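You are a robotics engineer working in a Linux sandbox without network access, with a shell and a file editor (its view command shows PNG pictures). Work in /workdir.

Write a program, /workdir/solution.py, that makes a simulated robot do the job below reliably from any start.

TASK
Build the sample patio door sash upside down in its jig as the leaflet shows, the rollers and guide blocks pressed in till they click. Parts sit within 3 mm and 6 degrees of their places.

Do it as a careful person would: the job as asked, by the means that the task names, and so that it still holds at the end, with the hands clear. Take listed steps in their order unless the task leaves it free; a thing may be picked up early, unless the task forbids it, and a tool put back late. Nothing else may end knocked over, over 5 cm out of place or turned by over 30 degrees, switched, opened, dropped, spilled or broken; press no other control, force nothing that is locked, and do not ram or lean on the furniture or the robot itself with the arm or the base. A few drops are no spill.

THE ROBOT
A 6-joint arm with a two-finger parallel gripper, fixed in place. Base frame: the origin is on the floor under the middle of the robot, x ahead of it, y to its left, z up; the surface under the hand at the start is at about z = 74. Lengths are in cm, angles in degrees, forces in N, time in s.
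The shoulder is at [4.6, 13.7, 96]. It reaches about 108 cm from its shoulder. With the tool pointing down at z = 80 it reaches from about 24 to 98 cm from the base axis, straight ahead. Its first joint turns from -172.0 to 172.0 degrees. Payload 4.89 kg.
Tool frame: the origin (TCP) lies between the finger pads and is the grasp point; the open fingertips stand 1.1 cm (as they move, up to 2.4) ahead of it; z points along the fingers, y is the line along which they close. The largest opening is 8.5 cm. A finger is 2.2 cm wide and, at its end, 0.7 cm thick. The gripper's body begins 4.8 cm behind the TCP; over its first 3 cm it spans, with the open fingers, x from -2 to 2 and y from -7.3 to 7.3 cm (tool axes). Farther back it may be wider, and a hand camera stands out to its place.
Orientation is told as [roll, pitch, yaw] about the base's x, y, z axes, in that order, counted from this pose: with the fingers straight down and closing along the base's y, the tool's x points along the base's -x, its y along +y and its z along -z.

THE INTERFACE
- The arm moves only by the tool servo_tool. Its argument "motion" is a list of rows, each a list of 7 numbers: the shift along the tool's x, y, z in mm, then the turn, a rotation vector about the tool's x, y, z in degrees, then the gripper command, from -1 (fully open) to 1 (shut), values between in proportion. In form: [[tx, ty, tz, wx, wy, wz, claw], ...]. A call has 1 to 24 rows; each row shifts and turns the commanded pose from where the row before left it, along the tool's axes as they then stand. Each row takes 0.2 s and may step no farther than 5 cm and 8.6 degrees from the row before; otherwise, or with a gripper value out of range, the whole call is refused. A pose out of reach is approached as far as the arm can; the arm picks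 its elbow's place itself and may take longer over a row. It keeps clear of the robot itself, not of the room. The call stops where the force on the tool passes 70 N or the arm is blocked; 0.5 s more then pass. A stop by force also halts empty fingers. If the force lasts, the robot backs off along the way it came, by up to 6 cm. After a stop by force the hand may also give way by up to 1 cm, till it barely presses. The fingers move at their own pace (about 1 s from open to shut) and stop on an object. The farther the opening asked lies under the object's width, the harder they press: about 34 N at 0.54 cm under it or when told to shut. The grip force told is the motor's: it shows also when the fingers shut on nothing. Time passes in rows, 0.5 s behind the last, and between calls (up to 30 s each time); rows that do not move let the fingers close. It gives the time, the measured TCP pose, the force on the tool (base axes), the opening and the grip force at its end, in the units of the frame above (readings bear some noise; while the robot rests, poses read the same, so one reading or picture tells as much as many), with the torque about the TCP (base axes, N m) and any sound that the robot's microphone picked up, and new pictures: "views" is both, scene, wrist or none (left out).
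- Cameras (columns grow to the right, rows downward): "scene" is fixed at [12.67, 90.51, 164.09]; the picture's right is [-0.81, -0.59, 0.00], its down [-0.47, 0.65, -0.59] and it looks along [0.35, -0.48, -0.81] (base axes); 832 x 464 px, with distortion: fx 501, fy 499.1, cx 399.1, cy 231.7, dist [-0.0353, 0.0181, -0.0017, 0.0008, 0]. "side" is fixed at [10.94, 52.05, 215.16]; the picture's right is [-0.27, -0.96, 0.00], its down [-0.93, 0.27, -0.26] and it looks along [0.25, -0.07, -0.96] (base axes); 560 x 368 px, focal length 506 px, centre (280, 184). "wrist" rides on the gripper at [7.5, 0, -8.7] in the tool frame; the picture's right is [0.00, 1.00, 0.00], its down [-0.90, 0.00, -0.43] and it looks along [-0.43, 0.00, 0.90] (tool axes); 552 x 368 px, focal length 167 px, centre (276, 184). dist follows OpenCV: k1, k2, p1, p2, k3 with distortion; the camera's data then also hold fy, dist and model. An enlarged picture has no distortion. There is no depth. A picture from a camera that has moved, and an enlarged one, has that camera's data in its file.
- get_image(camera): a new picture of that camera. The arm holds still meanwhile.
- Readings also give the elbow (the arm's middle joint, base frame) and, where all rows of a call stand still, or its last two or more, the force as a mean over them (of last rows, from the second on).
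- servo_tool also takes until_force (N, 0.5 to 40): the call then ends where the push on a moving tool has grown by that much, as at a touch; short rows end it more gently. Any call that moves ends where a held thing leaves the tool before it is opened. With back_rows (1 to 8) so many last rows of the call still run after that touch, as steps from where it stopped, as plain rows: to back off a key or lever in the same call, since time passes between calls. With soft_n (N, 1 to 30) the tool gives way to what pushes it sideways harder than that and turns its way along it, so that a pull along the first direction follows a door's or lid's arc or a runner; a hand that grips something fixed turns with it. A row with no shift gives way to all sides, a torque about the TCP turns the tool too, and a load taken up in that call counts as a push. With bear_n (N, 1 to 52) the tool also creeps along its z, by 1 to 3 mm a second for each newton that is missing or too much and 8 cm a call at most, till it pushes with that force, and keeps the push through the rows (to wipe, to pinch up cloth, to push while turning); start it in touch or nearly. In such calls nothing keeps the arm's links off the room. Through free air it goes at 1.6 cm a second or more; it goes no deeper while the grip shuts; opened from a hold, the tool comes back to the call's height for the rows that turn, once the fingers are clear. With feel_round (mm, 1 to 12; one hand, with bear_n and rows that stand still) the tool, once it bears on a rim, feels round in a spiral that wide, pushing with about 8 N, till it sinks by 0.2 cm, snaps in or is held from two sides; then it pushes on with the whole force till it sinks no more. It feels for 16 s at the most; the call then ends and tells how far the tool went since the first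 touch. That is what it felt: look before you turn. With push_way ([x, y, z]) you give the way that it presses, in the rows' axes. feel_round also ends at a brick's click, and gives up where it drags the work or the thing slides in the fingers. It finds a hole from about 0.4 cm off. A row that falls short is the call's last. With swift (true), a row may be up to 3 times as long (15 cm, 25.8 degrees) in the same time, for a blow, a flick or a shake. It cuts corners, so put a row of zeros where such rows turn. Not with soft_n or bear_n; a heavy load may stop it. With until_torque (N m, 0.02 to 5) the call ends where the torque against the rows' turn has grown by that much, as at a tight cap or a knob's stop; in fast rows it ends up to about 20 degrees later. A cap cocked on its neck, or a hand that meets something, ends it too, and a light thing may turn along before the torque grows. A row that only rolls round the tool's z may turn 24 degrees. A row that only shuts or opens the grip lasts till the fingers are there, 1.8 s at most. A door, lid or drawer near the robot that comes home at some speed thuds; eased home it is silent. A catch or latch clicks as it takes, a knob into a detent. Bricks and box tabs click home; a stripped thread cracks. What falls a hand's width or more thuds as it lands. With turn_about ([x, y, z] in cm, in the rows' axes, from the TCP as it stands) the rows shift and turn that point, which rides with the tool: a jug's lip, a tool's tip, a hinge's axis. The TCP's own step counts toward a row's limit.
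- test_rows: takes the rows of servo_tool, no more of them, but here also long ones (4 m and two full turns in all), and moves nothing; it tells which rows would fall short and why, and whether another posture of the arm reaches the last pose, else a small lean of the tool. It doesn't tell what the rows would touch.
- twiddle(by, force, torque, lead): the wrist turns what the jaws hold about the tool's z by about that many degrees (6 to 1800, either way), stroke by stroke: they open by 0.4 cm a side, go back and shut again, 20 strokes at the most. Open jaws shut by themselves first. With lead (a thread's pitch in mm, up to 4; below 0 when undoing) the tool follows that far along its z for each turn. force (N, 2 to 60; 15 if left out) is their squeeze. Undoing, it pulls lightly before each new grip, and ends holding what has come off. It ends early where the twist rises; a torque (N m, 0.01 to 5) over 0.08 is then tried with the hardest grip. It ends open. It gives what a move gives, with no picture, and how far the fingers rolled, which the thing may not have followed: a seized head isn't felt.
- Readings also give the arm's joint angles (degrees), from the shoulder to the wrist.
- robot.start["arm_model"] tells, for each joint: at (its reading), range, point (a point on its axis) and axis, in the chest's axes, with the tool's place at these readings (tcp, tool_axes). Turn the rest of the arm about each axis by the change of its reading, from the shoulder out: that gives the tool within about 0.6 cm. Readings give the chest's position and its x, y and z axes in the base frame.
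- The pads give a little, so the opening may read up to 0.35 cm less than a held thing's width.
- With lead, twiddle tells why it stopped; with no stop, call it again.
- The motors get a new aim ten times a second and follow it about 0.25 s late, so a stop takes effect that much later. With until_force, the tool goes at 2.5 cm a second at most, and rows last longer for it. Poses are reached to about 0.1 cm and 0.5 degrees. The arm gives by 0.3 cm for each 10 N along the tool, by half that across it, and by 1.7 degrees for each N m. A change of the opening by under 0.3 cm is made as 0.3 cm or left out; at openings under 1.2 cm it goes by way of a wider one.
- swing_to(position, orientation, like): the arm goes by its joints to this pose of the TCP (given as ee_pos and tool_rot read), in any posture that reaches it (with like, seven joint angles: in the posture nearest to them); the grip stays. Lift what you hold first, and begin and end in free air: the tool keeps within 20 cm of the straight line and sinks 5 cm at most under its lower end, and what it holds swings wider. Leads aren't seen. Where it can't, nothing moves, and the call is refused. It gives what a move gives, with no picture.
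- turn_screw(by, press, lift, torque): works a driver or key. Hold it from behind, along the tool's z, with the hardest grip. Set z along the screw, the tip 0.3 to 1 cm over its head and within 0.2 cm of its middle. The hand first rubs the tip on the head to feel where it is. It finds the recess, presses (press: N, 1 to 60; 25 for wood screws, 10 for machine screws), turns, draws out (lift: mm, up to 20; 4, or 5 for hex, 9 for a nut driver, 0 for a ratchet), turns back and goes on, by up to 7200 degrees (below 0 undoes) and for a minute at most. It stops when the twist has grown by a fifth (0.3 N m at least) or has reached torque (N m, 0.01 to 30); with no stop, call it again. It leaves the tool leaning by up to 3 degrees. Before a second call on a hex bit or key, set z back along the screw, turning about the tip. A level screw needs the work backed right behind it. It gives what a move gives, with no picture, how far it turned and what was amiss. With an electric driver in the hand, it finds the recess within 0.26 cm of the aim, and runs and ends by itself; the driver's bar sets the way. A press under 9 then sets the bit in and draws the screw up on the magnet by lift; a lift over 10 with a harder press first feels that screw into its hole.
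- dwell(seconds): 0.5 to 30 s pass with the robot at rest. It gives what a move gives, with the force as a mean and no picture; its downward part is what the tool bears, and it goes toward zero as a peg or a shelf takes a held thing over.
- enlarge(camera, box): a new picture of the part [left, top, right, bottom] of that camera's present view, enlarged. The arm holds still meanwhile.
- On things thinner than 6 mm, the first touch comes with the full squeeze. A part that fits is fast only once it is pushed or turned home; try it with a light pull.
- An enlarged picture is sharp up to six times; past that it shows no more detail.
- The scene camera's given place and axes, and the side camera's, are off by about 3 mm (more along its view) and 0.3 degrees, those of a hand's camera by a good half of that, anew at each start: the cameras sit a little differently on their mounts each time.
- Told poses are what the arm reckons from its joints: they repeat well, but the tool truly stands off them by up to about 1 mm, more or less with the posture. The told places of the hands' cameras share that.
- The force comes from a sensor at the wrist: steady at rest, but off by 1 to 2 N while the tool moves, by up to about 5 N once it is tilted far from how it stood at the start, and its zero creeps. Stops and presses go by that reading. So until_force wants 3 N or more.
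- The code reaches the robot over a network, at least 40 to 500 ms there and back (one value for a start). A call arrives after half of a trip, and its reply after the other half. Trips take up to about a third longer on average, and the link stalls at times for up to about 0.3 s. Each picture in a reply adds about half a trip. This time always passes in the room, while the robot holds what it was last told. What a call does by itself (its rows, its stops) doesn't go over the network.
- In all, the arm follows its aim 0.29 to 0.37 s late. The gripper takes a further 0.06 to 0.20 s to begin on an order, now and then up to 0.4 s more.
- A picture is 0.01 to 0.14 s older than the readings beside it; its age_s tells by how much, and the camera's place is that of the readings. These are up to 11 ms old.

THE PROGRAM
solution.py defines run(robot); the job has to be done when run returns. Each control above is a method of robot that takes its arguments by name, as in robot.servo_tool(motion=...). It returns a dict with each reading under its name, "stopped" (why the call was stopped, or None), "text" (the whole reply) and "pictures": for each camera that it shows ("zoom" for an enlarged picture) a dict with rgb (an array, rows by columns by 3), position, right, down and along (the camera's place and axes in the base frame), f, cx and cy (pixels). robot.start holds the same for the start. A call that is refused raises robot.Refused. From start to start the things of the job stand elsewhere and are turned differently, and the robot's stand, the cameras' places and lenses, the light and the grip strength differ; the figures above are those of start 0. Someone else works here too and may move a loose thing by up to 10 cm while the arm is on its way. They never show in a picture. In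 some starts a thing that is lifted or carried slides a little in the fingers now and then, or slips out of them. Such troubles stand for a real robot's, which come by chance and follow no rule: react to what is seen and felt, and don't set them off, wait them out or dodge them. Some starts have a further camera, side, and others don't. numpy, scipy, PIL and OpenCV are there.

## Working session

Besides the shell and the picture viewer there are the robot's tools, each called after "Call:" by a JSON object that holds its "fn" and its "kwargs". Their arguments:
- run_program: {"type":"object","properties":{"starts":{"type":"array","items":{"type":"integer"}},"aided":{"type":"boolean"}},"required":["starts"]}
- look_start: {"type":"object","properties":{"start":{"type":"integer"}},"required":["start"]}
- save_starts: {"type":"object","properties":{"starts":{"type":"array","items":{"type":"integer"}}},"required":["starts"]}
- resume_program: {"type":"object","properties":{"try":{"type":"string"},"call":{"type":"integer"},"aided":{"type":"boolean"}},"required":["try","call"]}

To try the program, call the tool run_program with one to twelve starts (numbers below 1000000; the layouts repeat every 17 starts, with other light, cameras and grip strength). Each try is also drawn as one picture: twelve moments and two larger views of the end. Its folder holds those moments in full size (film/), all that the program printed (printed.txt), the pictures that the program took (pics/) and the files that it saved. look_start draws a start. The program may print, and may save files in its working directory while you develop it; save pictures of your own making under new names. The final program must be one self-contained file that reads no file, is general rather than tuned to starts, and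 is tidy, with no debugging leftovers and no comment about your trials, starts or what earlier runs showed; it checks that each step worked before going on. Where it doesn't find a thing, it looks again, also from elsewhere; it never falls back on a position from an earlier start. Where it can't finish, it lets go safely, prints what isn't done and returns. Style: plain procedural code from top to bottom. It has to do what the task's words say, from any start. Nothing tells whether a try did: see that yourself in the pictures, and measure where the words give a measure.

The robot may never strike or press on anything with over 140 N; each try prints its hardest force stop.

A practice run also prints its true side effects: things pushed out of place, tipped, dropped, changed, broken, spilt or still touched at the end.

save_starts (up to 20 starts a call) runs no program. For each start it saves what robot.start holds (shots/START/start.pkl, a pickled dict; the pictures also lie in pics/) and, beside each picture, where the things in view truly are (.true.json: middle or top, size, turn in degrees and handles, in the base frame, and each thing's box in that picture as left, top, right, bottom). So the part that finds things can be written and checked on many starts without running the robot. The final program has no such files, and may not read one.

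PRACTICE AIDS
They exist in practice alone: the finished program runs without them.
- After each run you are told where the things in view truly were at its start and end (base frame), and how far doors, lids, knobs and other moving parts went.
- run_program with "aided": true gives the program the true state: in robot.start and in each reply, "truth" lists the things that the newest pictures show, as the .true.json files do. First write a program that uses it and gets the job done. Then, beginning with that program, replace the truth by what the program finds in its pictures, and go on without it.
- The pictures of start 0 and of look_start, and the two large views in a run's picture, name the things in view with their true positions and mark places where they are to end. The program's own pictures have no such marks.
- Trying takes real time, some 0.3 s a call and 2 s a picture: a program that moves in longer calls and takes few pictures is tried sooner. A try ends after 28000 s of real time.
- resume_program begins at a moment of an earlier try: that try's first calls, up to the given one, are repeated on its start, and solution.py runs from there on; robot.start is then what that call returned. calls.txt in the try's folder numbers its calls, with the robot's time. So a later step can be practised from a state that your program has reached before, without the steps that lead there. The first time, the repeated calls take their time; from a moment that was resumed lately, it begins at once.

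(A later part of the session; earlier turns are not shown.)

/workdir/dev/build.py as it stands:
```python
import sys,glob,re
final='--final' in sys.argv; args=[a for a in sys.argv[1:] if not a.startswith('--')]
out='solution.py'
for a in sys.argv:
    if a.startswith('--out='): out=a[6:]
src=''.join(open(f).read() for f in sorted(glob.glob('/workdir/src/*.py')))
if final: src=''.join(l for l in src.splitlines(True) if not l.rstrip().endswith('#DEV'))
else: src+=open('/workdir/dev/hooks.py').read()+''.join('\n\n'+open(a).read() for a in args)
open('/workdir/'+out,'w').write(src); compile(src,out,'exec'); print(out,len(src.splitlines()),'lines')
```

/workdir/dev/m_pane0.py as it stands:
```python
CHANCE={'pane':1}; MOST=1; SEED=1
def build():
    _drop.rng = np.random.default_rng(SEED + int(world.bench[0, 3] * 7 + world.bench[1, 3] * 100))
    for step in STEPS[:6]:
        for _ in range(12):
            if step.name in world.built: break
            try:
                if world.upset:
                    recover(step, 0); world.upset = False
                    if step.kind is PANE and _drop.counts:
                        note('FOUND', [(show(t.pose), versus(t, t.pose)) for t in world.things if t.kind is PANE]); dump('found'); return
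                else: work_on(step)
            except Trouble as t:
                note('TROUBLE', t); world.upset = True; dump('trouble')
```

Call:
{"fn": "run_program", "kwargs": {"starts": [93,94,95,96,97,98,99,100,101,102,103,104], "aided": true}}

```text
start 93: the program ran to its end; ended at 1017 s after 567 calls; force stops 0; side effects: ss plug1 on the floor; picture: runs/042_start93/film.png
truly, at the start (base frame, cm): head rail middle [64.2, 58.8, 75.6], turned -91.0 degrees; corner peg middle [68.6, 72.0, 76.5], turned -116.0 degrees; corner peg middle [56.0, 59.4, 76.5], turned -29.0 degrees; corner peg middle [81.2, 48.8, 76.5], turned -17.0 degrees; corner peg middle [77.3, 73.8, 76.5], turned 136.0 degrees; sash stile middle [86.1, 25.0, 80.0], turned 151.0 degrees; sash stile middle [74.9, 9.8, 80.0], turned -147.0 degrees; acrylic pane middle [75.8, 62.3, 81.5], turned -99.0 degrees; roller rail middle [62.5, 34.3, 76.2], turned -103.0 degrees; dust seal middle [57.9, 19.3, 75.2], turned -143.0 degrees; sash roller middle [84.7, 3.1, 74.7], turned 137.0 degrees; guide block middle [87.4, 13.0, 75.1], turned 103.0 degrees; sash roller middle [80.6, 17.7, 74.7], turned 109.0 degrees; guide block middle [57.0, 13.6, 75.1], turned -40.0 degrees; oil bottle middle [82.0, -9.3, 78.9], turned -90.0 degrees
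truly, at the end (base frame, cm): head rail middle [73.5, 37.6, 76.4], turned -90.0 degrees; corner peg middle [73.5, 47.5, 77.9], turned -90.0 degrees; corner peg middle [73.6, 47.5, 89.9], turned -90.0 degrees; corner peg middle [73.6, 27.7, 77.9], turned 0.0 degrees; corner peg middle [73.5, 27.7, 89.9], turned 180.0 degrees; sash stile middle [73.5, 47.5, 84.0], turned -89.0 degrees; sash stile middle [73.5, 27.7, 84.0], turned 90.0 degrees; acrylic pane middle [73.6, 37.7, 83.9], turned -90.0 degrees; roller rail middle [73.5, 37.6, 92.2], turned -90.0 degrees; dust seal middle [57.9, 19.3, 75.2], turned -143.0 degrees; sash roller middle [73.5, 43.1, 93.9], turned 89.0 degrees; guide block middle [73.5, 27.7, 94.3], turned 90.0 degrees; sash roller middle [73.5, 32.1, 93.9], turned 90.0 degrees; guide block middle [-18.3, 119.9, 1.0], turned 36.0 degrees
At the second lower peg: the corner peg slipped out of the fingers.
At the second lower peg: the corner peg slipped out of the fingers.
At the second upper peg: no corner peg was found.
At the second guide block: the guide block slipped out of the fingers.
At the second guide block: there is no way to take the second guide block.
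At the second guide block: there is no way to take the second guide block.
At the second guide block: there is no way to take the second guide block.
At the second guide block: there is no way to take the second guide block.
At the second guide block: there is no way to take the second guide block.
At the second guide block: there is no way to take the second guide block.
At the second guide block: there is no way to take the second guide block.
Stopped: the second guide block could not be brought to its place
Not done: second guide block, dust seal

start 94: the program ran to its end; ended at 765 s after 366 calls; force stops 0; side effects: none; picture: runs/042_start94/film.png
truly, at the start (base frame, cm): head rail middle [48.4, 43.7, 75.6], turned 90.0 degrees; corner peg middle [58.9, 60.5, 76.5], turned -52.0 degrees; corner peg middle [55.2, 70.6, 76.5], turned 152.0 degrees; corner peg middle [49.4, 74.1, 76.5], turned 155.0 degrees; corner peg middle [54.2, 63.8, 76.5], turned 54.0 degrees; sash stile middle [69.4, 22.1, 80.0], turned -55.0 degrees; sash stile middle [66.3, 10.9, 80.0], turned -177.0 degrees; acrylic pane middle [66.0, 64.1, 81.5], turned -97.0 degrees; roller rail middle [53.6, 40.1, 76.2], turned -88.0 degrees; dust seal middle [76.6, 8.0, 75.2], turned -166.0 degrees; sash roller middle [56.0, 18.3, 74.7], turned -135.0 degrees; guide block middle [74.1, 14.4, 75.1], turned 105.0 degrees; sash roller middle [78.1, 26.3, 74.7], turned -130.0 degrees; guide block middle [53.7, 11.2, 75.1], turned 37.0 degrees; oil bottle middle [72.0, -9.3, 78.9], turned -90.0 degrees
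truly, at the end (base frame, cm): head rail middle [63.5, 37.5, 76.4], turned 90.0 degrees; corner peg middle [63.5, 27.6, 89.9], turned -90.0 degrees; corner peg middle [63.6, 47.4, 89.9], turned 90.0 degrees; corner peg middle [63.5, 27.6, 77.9], turned 91.0 degrees; corner peg middle [63.6, 47.4, 77.9], turned 0.0 degrees; sash stile middle [63.6, 47.4, 84.0], turned -90.0 degrees; sash stile middle [63.5, 27.6, 84.0], turned 91.0 degrees; acrylic pane middle [63.5, 37.5, 83.9], turned -90.0 degrees; roller rail middle [63.6, 37.6, 92.2], turned -90.0 degrees; dust seal middle [63.6, 37.5, 94.4], turned -90.0 degrees; sash roller middle [63.5, 32.1, 93.9], turned 90.0 degrees; guide block middle [63.5, 27.7, 94.3], turned 90.0 degrees; sash roller middle [63.6, 43.1, 93.9], turned 90.0 degrees; guide block middle [63.6, 47.5, 94.3], turned 89.0 degrees; leaflet middle [81.7, 55.8, 88.7], turned -92.0 degrees; pane holder middle [66.3, 64.1, 75.5], turned -97.0 degrees
The sash is built.

start 95: the program ran to its end; ended at 874 s after 408 calls; force stops 0; side effects: none; picture: runs/042_start95/film.png
truly, at the start (base frame, cm): head rail middle [52.3, 65.4, 75.6], turned -85.0 degrees; corner peg middle [62.2, 62.8, 76.5], turned 110.0 degrees; corner peg middle [58.5, 68.1, 76.5], turned 171.0 degrees; corner peg middle [60.7, 55.2, 76.5], turned 107.0 degrees; corner peg middle [68.3, 19.9, 76.5], turned -49.0 degrees; sash stile middle [59.0, 38.6, 80.0], turned 122.0 degrees; sash stile middle [61.7, -3.5, 80.0], turned 123.0 degrees; acrylic pane middle [75.3, 62.4, 81.5], turned -83.0 degrees; roller rail middle [52.5, 40.2, 76.2], turned -98.0 degrees; dust seal middle [77.3, 36.2, 75.2], turned 140.0 degrees; sash roller middle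 [58.6, 19.4, 74.7], turned -61.0 degrees; guide block middle [78.0, 22.4, 75.1], turned -33.0 degrees; sash roller middle [70.2, 12.7, 74.7], turned 50.0 degrees; guide block middle [63.4, 9.2, 75.1], turned 110.0 degrees
truly, at the end (base frame, cm): head rail middle [68.5, 37.6, 76.4], turned -90.0 degrees; corner peg middle [68.5, 47.5, 77.9], turned 90.0 degrees; corner peg middle [68.5, 27.7, 89.9], turned 180.0 degrees; corner peg middle [68.5, 27.7, 77.9], turned 90.0 degrees; corner peg middle [68.5, 47.5, 89.9], turned -90.0 degrees; sash stile middle [68.5, 27.6, 84.0], turned 91.0 degrees; sash stile middle [68.5, 47.5, 84.0], turned -90.0 degrees; acrylic pane middle [68.5, 37.6, 83.9], turned -90.0 degrees; roller rail middle [68.5, 37.6, 92.2], turned -90.0 degrees; dust seal middle [68.6, 37.6, 94.4], turned 90.0 degrees; sash roller middle [68.5, 43.1, 93.9], turned 90.0 degrees; guide block middle [68.5, 27.7, 94.3], turned -1.0 degrees; sash roller middle [68.5, 32.1, 93.9], turned 90.0 degrees; guide block middle [68.6, 47.5, 94.3], turned 90.0 degrees; leaflet middle [88.1, 57.9, 88.7], turned -91.0 degrees; pane holder middle [75.5, 62.5, 75.5], turned -83.0 degrees
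At the second roller: the roller slipped out of the fingers.
The sash is built.

start 96: the program ran to its end; ended at 868 s after 415 calls; force stops 0; side effects: none; picture: runs/042_start96/film.png
truly, at the start (base frame, cm): head rail middle [54.1, 70.6, 75.6], turned -91.0 degrees; corner peg middle [66.6, 79.9, 76.5], turned 123.0 degrees; corner peg middle [77.1, 55.7, 76.5], turned 80.0 degrees; corner peg middle [49.3, 59.4, 76.5], turned -90.0 degrees; corner peg middle [71.9, 81.1, 76.5], turned 69.0 degrees; sash stile middle [61.6, 7.3, 80.0], turned 117.0 degrees; sash stile middle [90.8, 34.1, 80.0], turned 66.0 degrees; acrylic pane middle [63.6, 68.2, 81.5], turned -122.0 degrees; roller rail middle [55.7, 44.8, 76.2], turned -106.0 degrees; dust seal middle [56.2, 11.2, 75.2], turned 8.0 degrees; sash roller middle [70.9, 21.5, 74.7], turned -61.0 degrees; guide block middle [62.1, 20.4, 75.1], turned -2.0 degrees; sash roller middle [81.0, 37.2, 74.7], turned 100.0 degrees; guide block middle [72.8, 15.5, 75.1], turned -70.0 degrees; pane holder middle [63.8, 68.0, 75.5], turned -122.0 degrees
truly, at the end (base frame, cm): head rail middle [68.5, 42.6, 76.4], turned -90.0 degrees; corner peg middle [68.6, 32.7, 89.9], turned 0.0 degrees; corner peg middle [68.5, 32.7, 77.9], turned 90.0 degrees; corner peg middle [68.5, 52.5, 77.9], turned -90.0 degrees; corner peg middle [68.5, 52.6, 89.9], turned 0.0 degrees; sash stile middle [68.6, 32.7, 84.0], turned 90.0 degrees; sash stile middle [68.5, 52.5, 84.0], turned -90.0 degrees; acrylic pane middle [68.5, 42.6, 83.9], turned -90.0 degrees; roller rail middle [68.5, 42.7, 92.2], turned -90.0 degrees; dust seal middle [68.5, 42.7, 94.4], turned 90.0 degrees; sash roller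 middle [68.5, 37.2, 93.9], turned 90.0 degrees; guide block middle [68.5, 52.6, 94.3], turned 0.0 degrees; sash roller middle [68.5, 48.2, 93.9], turned 90.0 degrees; guide block middle [68.6, 32.8, 94.3], turned -90.0 degrees; leaflet middle [87.7, 63.5, 88.7], turned -90.0 degrees; pane holder middle [63.8, 68.0, 75.5], turned -122.0 degrees
The sash is built.

start 97: the program ran to its end; ended at 795 s after 359 calls; force stops 0; side effects: none; picture: runs/042_start97/film.png
truly, at the start (base frame, cm): head rail middle [54.0, 65.6, 75.6], turned -93.0 degrees; corner peg middle [59.6, 61.0, 76.5], turned -40.0 degrees; corner peg middle [59.4, 41.0, 76.5], turned 33.0 degrees; corner peg middle [66.6, 52.7, 76.5], turned 156.0 degrees; corner peg middle [67.3, 72.3, 76.5], turned 27.0 degrees; sash stile middle [56.5, 34.0, 80.0], turned 103.0 degrees; sash stile middle [70.0, 14.3, 80.0], turned -66.0 degrees; acrylic pane middle [74.4, 62.7, 81.5], turned -90.0 degrees; roller rail middle [83.8, 24.6, 76.2], turned 47.0 degrees; dust seal middle [81.2, 5.5, 75.2], turned -48.0 degrees; sash roller middle [64.6, 3.8, 74.7], turned -41.0 degrees; guide block middle [56.9, 14.8, 75.1], turned 43.0 degrees; sash roller middle [50.3, 36.2, 74.7], turned 104.0 degrees; guide block middle [61.5, 11.7, 75.1], turned 162.0 degrees
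truly, at the end (base frame, cm): head rail middle [68.5, 37.5, 76.4], turned -90.0 degrees; corner peg middle [68.5, 47.4, 77.9], turned -89.0 degrees; corner peg middle [68.5, 27.7, 89.9], turned 0.0 degrees; corner peg middle [68.5, 27.7, 77.9], turned -180.0 degrees; corner peg middle [68.6, 47.4, 89.9], turned -90.0 degrees; sash stile middle [68.5, 27.7, 84.0], turned 90.0 degrees; sash stile middle [68.5, 47.4, 84.0], turned -89.0 degrees; acrylic pane middle [68.5, 37.6, 83.9], turned -90.0 degrees; roller rail middle [68.5, 37.6, 92.2], turned 90.0 degrees; dust seal middle [68.5, 37.6, 94.4], turned -90.0 degrees; sash roller middle [68.5, 43.1, 93.9], turned 90.0 degrees; guide block middle [68.4, 27.7, 94.3], turned 89.0 degrees; sash roller middle [68.4, 32.1, 93.9], turned 89.0 degrees; guide block middle [68.5, 47.5, 94.3], turned -180.0 degrees; leaflet middle [87.0, 57.4, 88.7], turned -92.0 degrees; pane holder middle [74.7, 62.7, 75.5], turned -91.0 degrees
The sash is built.

start 98: the program ran to its end; ended at 708 s after 360 calls; force stops 0; side effects: none; picture: runs/042_start98/film.png
truly, at the start (base frame, cm): head rail middle [54.6, 71.9, 75.6], turned -90.0 degrees; corner peg middle [63.6, 65.4, 76.5], turned 13.0 degrees; corner peg middle [67.0, 70.1, 76.5], turned -156.0 degrees; corner peg middle [59.4, 77.8, 76.5], turned 119.0 degrees; corner peg middle [68.7, 65.5, 76.5], turned -152.0 degrees; sash stile middle [80.0, 16.6, 80.0], turned -86.0 degrees; sash stile middle [74.7, 51.5, 80.0], turned -105.0 degrees; acrylic pane middle [73.4, 79.5, 81.5], turned -89.0 degrees; roller rail middle [55.8, 41.3, 76.2], turned -98.0 degrees; dust seal middle [61.2, 24.2, 75.2], turned -98.0 degrees; sash roller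 middle [58.2, 16.7, 74.7], turned -174.0 degrees; guide block middle [72.2, 25.6, 75.1], turned 126.0 degrees; sash roller middle [86.5, 38.6, 74.7], turned 110.0 degrees; guide block middle [66.1, 30.4, 75.1], turned -156.0 degrees
truly, at the end (base frame, cm): head rail middle [68.5, 47.6, 76.4], turned -90.0 degrees; corner peg middle [68.6, 57.5, 77.9], turned 0.0 degrees; corner peg middle [68.5, 57.5, 89.9], turned -180.0 degrees; corner peg middle [68.6, 37.7, 89.9], turned 0.0 degrees; corner peg middle [68.5, 37.7, 77.9], turned -180.0 degrees; sash stile middle [68.6, 57.5, 84.0], turned -90.0 degrees; sash stile middle [68.5, 37.7, 84.0], turned 90.0 degrees; acrylic pane middle [68.5, 47.7, 83.9], turned -90.0 degrees; roller rail middle [68.6, 47.6, 92.2], turned -90.0 degrees; dust seal middle [68.6, 47.6, 94.4], turned -90.0 degrees; sash roller middle [68.6, 42.1, 93.9], turned 90.0 degrees; guide block middle [68.6, 57.5, 94.3], turned -180.0 degrees; sash roller middle [68.6, 53.1, 93.9], turned 90.0 degrees; guide block middle [68.6, 37.7, 94.3], turned 179.0 degrees; leaflet middle [86.1, 67.5, 88.7], turned -92.0 degrees
The sash is built.

start 99: the program ran to its end; ended at 701 s after 356 calls; force stops 0; side effects: none; picture: runs/042_start99/film.png
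truly, at the start (base frame, cm): head rail middle [50.6, 66.2, 75.6], turned -91.0 degrees; corner peg middle [61.4, 54.7, 76.5], turned 154.0 degrees; corner peg middle [65.5, 55.3, 76.5], turned -13.0 degrees; corner peg middle [52.7, 49.6, 76.5], turned 68.0 degrees; corner peg middle [69.4, 38.8, 76.5], turned 59.0 degrees; sash stile middle [66.9, 13.3, 80.0], turned -98.0 degrees; sash stile middle [49.7, 16.7, 80.0], turned -126.0 degrees; acrylic pane middle [64.9, 69.1, 81.5], turned -87.0 degrees; roller rail middle [51.5, 33.3, 76.2], turned 97.0 degrees; dust seal middle [75.2, 5.7, 75.2], turned 113.0 degrees; sash roller middle [48.5, 10.1, 74.7], turned 71.0 degrees; guide block middle [84.1, 14.8, 75.1], turned 137.0 degrees; sash roller middle [57.3, 12.9, 74.7], turned 3.0 degrees; guide block middle [55.5, 2.5, 75.1], turned -39.0 degrees
truly, at the end (base frame, cm): head rail middle [63.5, 37.5, 76.4], turned -90.0 degrees; corner peg middle [63.6, 27.6, 89.9], turned 90.0 degrees; corner peg middle [63.6, 47.4, 89.9], turned 0.0 degrees; corner peg middle [63.5, 47.5, 77.9], turned 90.0 degrees; corner peg middle [63.6, 27.6, 77.9], turned 90.0 degrees; sash stile middle [63.5, 47.5, 84.0], turned -90.0 degrees; sash stile middle [63.6, 27.6, 84.0], turned 90.0 degrees; acrylic pane middle [63.6, 37.4, 83.9], turned -90.0 degrees; roller rail middle [63.6, 37.5, 92.2], turned 90.0 degrees; dust seal middle [63.6, 37.5, 94.4], turned 90.0 degrees; sash roller middle [63.6, 32.0, 93.9], turned 90.0 degrees; guide block middle [63.6, 47.4, 94.3], turned 179.0 degrees; sash roller middle [63.6, 43.0, 93.9], turned 90.0 degrees; guide block middle [63.6, 27.6, 94.3], turned 0.0 degrees; leaflet middle [81.0, 52.2, 88.7], turned -87.0 degrees;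 pane holder middle [65.1, 69.1, 75.5], turned -87.0 degrees
The sash is built.

start 100: the program ran to its end; ended at 878 s after 385 calls; force stops 0; side effects: none; picture: runs/042_start100/film.png
truly, at the start (base frame, cm): head rail middle [64.6, 53.3, 75.6], turned -86.0 degrees; corner peg middle [67.5, 36.9, 76.5], turned -174.0 degrees; corner peg middle [70.6, 62.5, 76.5], turned 157.0 degrees; corner peg middle [72.9, 71.9, 76.5], turned 4.0 degrees; corner peg middle [69.8, 44.6, 76.5], turned 144.0 degrees; sash stile middle [98.7, 2.4, 80.0], turned -154.0 degrees; sash stile middle [69.1, 28.3, 80.0], turned -130.0 degrees; acrylic pane middle [83.1, 61.1, 81.5], turned -98.0 degrees; roller rail middle [63.6, 24.1, 76.2], turned -91.0 degrees; dust seal middle [90.9, 28.4, 75.2], turned -1.0 degrees; sash roller middle [69.1, 9.2, 74.7], turned -102.0 degrees; guide block middle [68.8, -0.1, 75.1], turned -17.0 degrees; sash roller middle [91.7, 8.4, 74.7], turned -78.0 degrees; guide block middle [71.2, 16.5, 75.1], turned -34.0 degrees; track brush middle [83.7, -20.3, 78.3], turned -90.0 degrees; oil bottle middle [87.0, -14.3, 78.9], turned -90.0 degrees
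truly, at the end (base frame, cm): head rail middle [78.5, 32.6, 76.4], turned -90.0 degrees; corner peg middle [78.5, 22.7, 89.9], turned 90.0 degrees; corner peg middle [78.5, 42.5, 77.9], turned 180.0 degrees; corner peg middle [78.5, 42.6, 89.9], turned 0.0 degrees; corner peg middle [78.5, 22.7, 77.9], turned 90.0 degrees; sash stile middle [78.6, 42.6, 84.0], turned -90.0 degrees; sash stile middle [78.4, 22.7, 84.0], turned 90.0 degrees; acrylic pane middle [78.5, 32.6, 83.9], turned -90.0 degrees; roller rail middle [78.5, 32.7, 92.2], turned -90.0 degrees; dust seal middle [78.5, 32.7, 94.4], turned -90.0 degrees; sash roller middle [78.5, 38.2, 93.9], turned 89.0 degrees; guide block middle [78.4, 22.8, 94.3], turned -1.0 degrees; sash roller middle [78.4, 27.2, 93.9], turned 90.0 degrees; guide block middle [78.5, 42.6, 94.3], turned 0.0 degrees; leaflet middle [97.8, 52.5, 88.7], turned -90.0 degrees; pane holder middle [83.3, 61.0, 75.5], turned -98.0 degrees
The sash is built.

start 101: the program ran to its end; ended at 771 s after 374 calls; force stops 0; side effects: none; picture: runs/042_start101/film.png
truly, at the start (base frame, cm): head rail middle [51.9, 63.6, 75.6], turned 104.0 degrees; corner peg middle [60.3, 67.7, 76.5], turned -102.0 degrees; corner peg middle [69.2, 41.5, 76.5], turned -139.0 degrees; corner peg middle [60.6, 59.8, 76.5], turned 71.0 degrees; corner peg middle [59.1, 78.0, 76.5], turned -80.0 degrees; sash stile middle [56.1, 34.4, 80.0], turned 160.0 degrees; sash stile middle [74.1, -0.1, 80.0], turned -86.0 degrees; acrylic pane middle [69.1, 65.2, 81.5], turned -93.0 degrees; roller rail middle [48.1, 30.3, 76.2], turned -93.0 degrees; dust seal middle [67.5, 10.2, 75.2], turned 110.0 degrees; sash roller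 middle [50.3, 13.2, 74.7], turned 8.0 degrees; guide block middle [74.3, 22.2, 75.1], turned 100.0 degrees; sash roller middle [61.6, 5.4, 74.7], turned 40.0 degrees; guide block middle [79.1, 24.7, 75.1], turned 9.0 degrees; oil bottle middle [72.0, -9.3, 78.9], turned -90.0 degrees; track brush middle [68.7, -15.3, 78.3], turned -90.0 degrees
truly, at the end (base frame, cm): head rail middle [63.5, 37.5, 76.4], turned 90.0 degrees; corner peg middle [63.5, 47.4, 77.9], turned -90.0 degrees; corner peg middle [63.4, 27.5, 77.9], turned 180.0 degrees; corner peg middle [63.4, 27.5, 89.9], turned 90.0 degrees; corner peg middle [63.5, 47.3, 89.9], turned -90.0 degrees; sash stile middle [63.5, 27.5, 84.0], turned 90.0 degrees; sash stile middle [63.5, 47.4, 84.0], turned -90.0 degrees; acrylic pane middle [63.4, 37.4, 83.9], turned -90.0 degrees; roller rail middle [63.4, 37.4, 92.2], turned -90.0 degrees; dust seal middle [63.4, 37.4, 94.4], turned 89.0 degrees; sash roller middle [63.4, 31.9, 93.9], turned 90.0 degrees; guide block middle [63.4, 27.5, 94.3], turned 89.0 degrees; sash roller middle [63.4, 42.9, 93.9], turned 90.0 degrees; guide block middle [63.4, 47.3, 94.3], turned -1.0 degrees; leaflet middle [82.2, 54.4, 88.7], turned -94.0 degrees; pane holder middle [69.4, 65.2, 75.5], turned -94.0 degrees
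At the second guide block: the guide block is not where it was.
The sash is built.

start 102: the program ran to its end; ended at 886 s after 392 calls; force stops 0; side effects: none; picture: runs/042_start102/film.png
truly, at the start (base frame, cm): head rail middle [46.0, 69.7, 75.6], turned -92.0 degrees; corner peg middle [51.1, 71.7, 76.5], turned 2.0 degrees; corner peg middle [50.3, 53.8, 76.5], turned 32.0 degrees; corner peg middle [41.0, 56.9, 76.5], turned -129.0 degrees; corner peg middle [64.7, 80.7, 76.5], turned 114.0 degrees; sash stile middle [62.5, 19.0, 80.0], turned -43.0 degrees; sash stile middle [67.4, 34.1, 80.0], turned 73.0 degrees; acrylic pane middle [57.2, 67.4, 81.5], turned -90.0 degrees; roller rail middle [43.3, 39.2, 76.2], turned -97.0 degrees; dust seal middle [43.3, 3.6, 75.2], turned -63.0 degrees; sash roller middle [48.5, 21.9, 74.7], turned -135.0 degrees; guide block middle [64.1, 24.6, 75.1], turned 112.0 degrees; sash roller middle [78.2, 35.8, 74.7], turned -90.0 degrees; guide block middle [49.2, 15.1, 75.1], turned 136.0 degrees
truly, at the end (base frame, cm): head rail middle [58.5, 42.6, 76.4], turned -90.0 degrees; corner peg middle [58.5, 32.7, 89.9], turned 0.0 degrees; corner peg middle [58.5, 52.5, 77.9], turned 0.0 degrees; corner peg middle [58.5, 32.7, 77.9], turned -180.0 degrees; corner peg middle [58.4, 52.5, 89.9], turned 0.0 degrees; sash stile middle [58.5, 52.5, 84.0], turned -90.0 degrees; sash stile middle [58.5, 32.7, 84.0], turned 90.0 degrees; acrylic pane middle [58.5, 42.6, 83.9], turned -90.0 degrees; roller rail middle [58.4, 42.6, 92.2], turned -90.0 degrees; dust seal middle [58.4, 42.5, 94.4], turned -90.0 degrees; sash roller middle [58.4, 48.1, 93.9], turned 90.0 degrees; guide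 block middle [58.4, 32.7, 94.3], turned 90.0 degrees; sash roller middle [58.4, 37.1, 93.9], turned 90.0 degrees; guide block middle [58.4, 52.5, 94.3], turned -180.0 degrees; leaflet middle [76.4, 61.9, 88.7], turned -90.0 degrees; pane holder middle [57.4, 67.4, 75.5], turned -90.0 degrees
At the first stile: the roller is not where it was.
The sash is built.

start 103: the program ran to its end; ended at 698 s after 354 calls; force stops 0; side effects: none; picture: runs/042_start103/film.png
truly, at the start (base frame, cm): head rail middle [50.6, 76.7, 75.6], turned 83.0 degrees; corner peg middle [45.0, 73.8, 76.5], turned -115.0 degrees; corner peg middle [57.5, 78.8, 76.5], turned 100.0 degrees; corner peg middle [45.3, 49.3, 76.5], turned -143.0 degrees; corner peg middle [53.1, 40.8, 76.5], turned 173.0 degrees; sash stile middle [50.4, 47.7, 80.0], turned 116.0 degrees; sash stile middle [70.0, 20.8, 80.0], turned 102.0 degrees; acrylic pane middle [64.1, 74.6, 81.5], turned -94.0 degrees; roller rail middle [44.1, 34.3, 76.2], turned -95.0 degrees; dust seal middle [78.2, 17.5, 75.2], turned -78.0 degrees; sash roller middle [49.4, 16.3, 74.7], turned 65.0 degrees; guide block middle [73.5, 36.6, 75.1], turned 131.0 degrees; sash roller middle [57.1, 17.3, 74.7], turned -7.0 degrees; guide block middle [58.2, 26.1, 75.1], turned 56.0 degrees; track brush middle [63.7, -5.3, 78.3], turned -90.0 degrees; oil bottle middle [67.0, 0.7, 78.9], turned -90.0 degrees
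truly, at the end (base frame, cm): head rail middle [58.5, 47.6, 76.4], turned -90.0 degrees; corner peg middle [58.5, 57.5, 77.9], turned -90.0 degrees; corner peg middle [58.5, 37.6, 89.9], turned 90.0 degrees; corner peg middle [58.4, 57.5, 89.9], turned -180.0 degrees; corner peg middle [58.5, 37.7, 77.9], turned -180.0 degrees; sash stile middle [58.5, 57.5, 84.0], turned -90.0 degrees; sash stile middle [58.4, 37.6, 84.0], turned 91.0 degrees; acrylic pane middle [58.5, 47.5, 83.9], turned -90.0 degrees; roller rail middle [58.4, 47.5, 92.2], turned -90.0 degrees; dust seal middle [58.4, 47.5, 94.4], turned -90.0 degrees; sash roller middle [58.4, 42.0, 93.9], turned 90.0 degrees; guide block middle [58.4, 57.4, 94.3], turned -179.0 degrees; sash roller middle [58.4, 53.0, 93.9], turned 90.0 degrees; guide block middle [58.4, 37.6, 94.3], turned 89.0 degrees; leaflet middle [76.1, 64.2, 88.7], turned -91.0 degrees; pane holder middle [64.4, 74.6, 75.5], turned -94.0 degrees
The sash is built.

start 104: the program ran to its end; ended at 742 s after 380 calls; force stops 0; side effects: none; picture: runs/042_start104/film.png
truly, at the start (base frame, cm): head rail middle [49.1, 61.5, 75.6], turned -95.0 degrees; corner peg middle [55.2, 72.3, 76.5], turned 9.0 degrees; corner peg middle [54.3, 58.7, 76.5], turned 31.0 degrees; corner peg middle [63.0, 56.3, 76.5], turned 113.0 degrees; corner peg middle [72.2, 71.6, 76.5], turned -40.0 degrees; sash stile middle [53.8, 13.1, 80.0], turned -12.0 degrees; sash stile middle [71.7, 31.4, 80.0], turned -172.0 degrees; acrylic pane middle [70.4, 60.0, 81.5], turned -80.0 degrees; roller rail middle [51.9, 32.7, 76.2], turned -81.0 degrees; dust seal middle [59.1, -5.5, 75.2], turned -7.0 degrees; sash roller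 middle [79.4, 5.3, 74.7], turned 124.0 degrees; guide block middle [59.1, 3.0, 75.1], turned -162.0 degrees; sash roller middle [72.8, 25.7, 74.7], turned 7.0 degrees; guide block middle [74.1, 16.1, 75.1], turned -135.0 degrees
truly, at the end (base frame, cm): head rail middle [63.5, 32.5, 76.4], turned -90.0 degrees; corner peg middle [63.5, 22.7, 77.9], turned 0.0 degrees; corner peg middle [63.5, 42.4, 77.9], turned 0.0 degrees; corner peg middle [63.4, 22.7, 89.9], turned 90.0 degrees; corner peg middle [63.4, 42.4, 89.9], turned 0.0 degrees; sash stile middle [63.4, 42.4, 84.0], turned -90.0 degrees; sash stile middle [63.5, 22.7, 84.0], turned 90.0 degrees; acrylic pane middle [63.4, 32.5, 83.9], turned -90.0 degrees; roller rail middle [63.4, 32.5, 92.2], turned -90.0 degrees; dust seal middle [63.4, 32.5, 94.4], turned 90.0 degrees; sash roller middle [63.4, 38.0, 93.9], turned 90.0 degrees; guide block middle [63.4, 42.4, 94.3], turned -91.0 degrees; sash roller middle [63.4, 27.0, 93.9], turned 90.0 degrees; guide block middle [63.4, 22.6, 94.3], turned -90.0 degrees; leaflet middle [82.9, 52.5, 88.7], turned -90.0 degrees; pane holder middle [70.7, 60.0, 75.5], turned -80.0 degrees
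The sash is built.
```

```bash
cd /workdir && ls runs/042_start93 | head; grep -n 'TROUBLE' runs/042_start93/o.txt | head; n=$(grep -n 'guide block slipped' runs/042_start93/o.txt | head -1 | cut -d: -f1); sed -n "$((n-22)),$((n+22))p" runs/042_start93/o.txt | cut -c1-260
```

```text
calls.txt
film
film.png
o.txt
pics
printed.txt
s_045.pkl
s_067.pkl
s_078.pkl
s_095.pkl
102:[24] TROUBLE the corner peg slipped out of the fingers
130:[26] TROUBLE the corner peg slipped out of the fingers
314:[49] TROUBLE no corner peg was found
536:[69] TROUBLE the guide block slipped out of the fingers
553:[71] TROUBLE there is no way to take the second guide block
568:[72] TROUBLE there is no way to take the second guide block
582:[74] TROUBLE there is no way to take the second guide block
596:[75] TROUBLE there is no way to take the second guide block
611:[76] TROUBLE there is no way to take the second guide block
625:[77] TROUBLE there is no way to take the second guide block
[68]   servo 1  [0.07 0.07] t829.9 [73.49, 27.71, 101.83] [0.0, -0.1, 89.7] F[0.4, 0.1, -0.2] w0.0  
[68]   servo 2  [0.09 0.15] t831.0 [73.46, 27.7, 100.06] [0.0, -0.1, 89.7] F[0.2, -0.2, -0.2] w0.0  
[68]   servo 3  [0.09 0.09] t832.5 [73.47, 27.7, 100.06] [0.0, -0.1, 89.9] F[0.7, -0.6, -0.4] w0.0  
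[68]   servo 15 {'until_force': 7} [0.08 0.07] t836.1 [73.54, 27.71, 97.92] [0.0, -0.1, 89.8] F[0.7, 0.2, 1.2] w0.0 stopped in row 15: the force on the tool changed by as much as was asked; the commanded po 
[68] PRESS first guide block 7 0.10 [73.51 27.77 97.82] [180.    0.  -90.2]
[68]   servo 14 {'until_force': 20} [0.09 0.39] t838.8 [73.55, 27.7, 97.82] [-0.4, -0.1, 89.8] F[0.4, -0.1, 2.3] w0.0 stopped in row 10: the force on the tool changed by as much as was asked; the commanded po heard: snap KEYS [('heard', 'snap')]
[68] PRESS first guide block 20 0.00 True
[68]   servo 2  [0.13 0.05] t839.9 [73.56, 27.68, 100.25] [0.0, 0.0, 89.8] F[0.5, 0.7, -0.4] w0.0  
[68] DUMP 435 first guide block built
[68] STEP second guide block guide block 3.21 pick [57.03 13.58 77.42] [ 180.    -0.  -130.4] place [73.58 47.57 97.22] [180.    0.  -90.2] 2.20 0.00 True
[68]   servo 1  [0.13 0.05] t841.9 [73.56, 27.69, 100.24] [0.0, 0.0, 89.8] F[0.1, 0.3, -0.1] w4.16  
[68]   servo 8  [0.16 0.34] t844.3 [62.79, 17.86, 89.31] [-0.2, -0.1, 67.1] F[0.2, -0.3, 0.1] w4.16  
[68]   servo 4 {'until_force': 12} [0.16 0.46] t849.7 [57.09, 13.45, 81.37] [-0.1, -0.3, 50.0] F[0.1, 0.5, 0.2] w4.16  
[68]   servo 3  [0.16 0.28] t851.1 [57.09, 13.45, 81.36] [-0.1, -0.3, 49.6] F[0.4, 0.0, 0.0] w4.16  
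[68] look guide block [57.07 13.63 75.1 ] [  0.    0.  139.7] [37. -9. -4. -0. -1.  2.] 0.75 84 shift [0.06 0.09] ERR [ 0.07  0.03 -0.  ] yaw 139.7/-40.0 tilt 0.0/0
[68]   servo 3  [0.06 0.33] t852.8 [57.09, 13.58, 81.4] [0.1, 0.3, 49.9] F[0.6, 0.5, 0.2] w4.16  
[68]   servo 8 {'until_force': 8} [0.08 0.37] t855.2 [57.1, 13.56, 77.4] [0.2, 0.3, 49.9] F[0.5, 0.6, 0.2] w4.16  
[68]   servo 1  [0.07 0.37] t856.5 [57.09, 13.57, 77.41] [0.2, 0.3, 49.9] F[0.4, 0.5, 0.3] w2.23  
[68]   servo 2  [0.08 0.37] t857.7 [57.08, 13.56, 78.88] [0.2, 0.3, 49.9] F[0.0, -0.1, -1.0] w2.2  
[68]   servo 24  [0.09 0.42] t863.4 [67.21, 46.07, 101.38] [0.3, 0.2, 85.1] F[0.6, 0.2, 0.6] w2.2  
[69]   servo 6  [0.12 0.38] t865.1 [73.31, 47.64, 99.8] [0.4, 0.1, 89.9] F[-0.1, -0.5, -0.3] w0.0 stopped in row 5: the held thing left the tool; the commanded pose is now the measured one heard: thud
[69]   servo 5  [0.16 0.29] t866.9 [73.3, 47.64, 99.75] [0.3, 0.1, 89.9] F[-0.2, -0.1, -0.1] w0.0  heard: thud, thud, thud
[69] TROUBLE the guide block slipped out of the fingers
[69] DUMP 447 second guide block upset
[69]   servo 2  [0.1  0.29] t868.1 [73.31, 47.63, 103.81] [0.3, 0.1, 89.9] F[0.5, -0.3, -0.9] w0.0  
[69]   servo 15  [0.07 0.33] t871.8 [57.45, 71.13, 112.15] [-0.2, -29.9, 0.1] F[-0.2, -0.1, -1.1] w0.0  
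[69]   servo 6  [0.2  0.38] t874.0 [70.93, 61.28, 109.13] [13.4, -11.9, -1.5] F[0.3, 0.6, -0.4] w0.0  
[69]   servo 5  [0.19 0.48] t876.1 [77.03, 49.08, 107.51] [7.4, -2.2, 0.0] F[0.8, 0.1, 0.6] w0.0  
[69]   servo 6  [0.13 0.46] t878.2 [61.6, 58.41, 111.24] [-5.4, -24.9, 1.4] F[-0.3, 0.2, -0.5] w0.0  
[69]   servo 7  [0.15 0.56] t880.6 [61.65, 35.2, 111.27] [0.8, -25.1, 0.2] F[-0.5, 0.1, 0.0] w0.0  
[69]   servo 7  [0.2 0.2] t883.0 [80.73, 30.48, 106.65] [6.4, 3.8, 0.1] F[-0.3, -0.8, -0.5] w0.0  
[69]   servo 7  [0.22 0.47] t885.6 [84.87, 10.12, 105.93] [8.7, 11.1, 0.7] F[0.4, 0.0, 0.3] w0.0  
[69]   servo 10  [0.15 0.46] t888.5 [61.65, 11.89, 111.32] [7.4, -24.9, -1.4] F[0.4, -0.3, -0.6] w0.0  
[70] lean [0.06 0.  ] [ 484.97  -72.42   80.89 -130.37  -30.1 ] ERR [0.02 0.07 0.06] yaw 89.8/-90.0 tilt 0.0/0
[71]    cand guide block [62.18 86.98 75.1 ] [ 0.   0.  91.4] 0.61 0.18 1
[71]    cand guide block [68.64 84.52 75.1 ] [ 90.    0.  174.1] 0.39 0.06 0
[71]    cand guide block [68.56 84.48 75.1 ] [  0.    0.  108.8] 0.39 0.06 0
[71] survey: missing [] []
[71] DUMP 464 second guide block
[71] TROUBLE there is no way to take the second guide block
[71] DUMP 464 second guide block upset
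[71]   servo 2  [0.15 0.34] t892.0 [61.65, 11.9, 115.35] [7.4, -25.0, -1.5] F[-0.8, 0.0, 0.0] w0.0  
[71]   servo 3  [0.17 0.51] t893.3 [65.23, 8.54, 110.55] [13.0, -19.9, -2.2] F[0.3, -0.3, 0.0] w0.0  
[71]   servo 8  [0.24 0.37] t896.0 [83.4, 6.77, 106.4] [14.1, 8.3, 1.1] F[0.9, -0.7, 0.8] w0.0  
[71]   servo 6  [0.2  0.56] t898.1 [81.55, 26.98, 106.72] [12.2, 5.4, 0.8] F[1.2, -0.4, 0.4] w0.0  
```

```bash
cd /workdir && ls runs | awk -F_ '{print $1}' | sort | uniq -c | tail -30 | tr '\n' ' '; echo; for d in runs/0{2[5-9],3[0-9],4[0-9]}_start*; do f=$d/printed.txt; [ -f $f ] || continue; if grep -q DROP $d/o.txt 2>/dev/null; then continue; fi; s=$(grep -c 'slipped' $f); [ $s -gt 0 ] && echo "$d $(grep slipped $f | sed -e 's/At the //' -e 's/: the.*//' | tr '\n' ',') => $(tail -1 $f | cut -c1-50)"; done
```

```text
     11 013       6 014       1 015       9 016       8 017       2 018       4 019       1 020       1 021       1 022       2 023       2 024       1 025       4 026       2 027       6 028       1 029       1 030       3 031       1 032       1 033       1 034       8 035       8 036       8 037       8 038       1 039       1 040      12 041      12 042 
runs/035_start51 first roller, => The sash is built.
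runs/035_start57 second stile,second upper peg,first guide block,dust seal, => The sash is built.
runs/037_start67 roller rail,roller rail, => Not done: roller rail, first roller, second roller
runs/037_start68 first roller, => The sash is built.
runs/037_start69 second roller, => The sash is built.
runs/037_start73 first roller, => Not done: second roller, first guide block, second
runs/038_start67 second stile,second stile,second stile,second stile, => The sash is built.
runs/038_start73 head rail, => The sash is built.
runs/038_start75 second stile, => The sash is built.
runs/038_start76 roller rail, => The sash is built.
runs/038_start77 second lower peg,second roller, => Not done: second roller, first guide block, second
runs/041_start87 second roller, => The sash is built.
runs/041_start92 first roller, => The sash is built.
runs/042_start93 second lower peg,second lower peg,second guide block, => Not done: second guide block, dust seal
runs/042_start95 second roller, => The sash is built.
```

```bash
cd /workdir && rm -rf dev/src_042 && cp -r src dev/src_042 && python3 dev/build.py dev/m_drop.py dev/m_pane0.py
```

```text
solution.py 2004 lines
```

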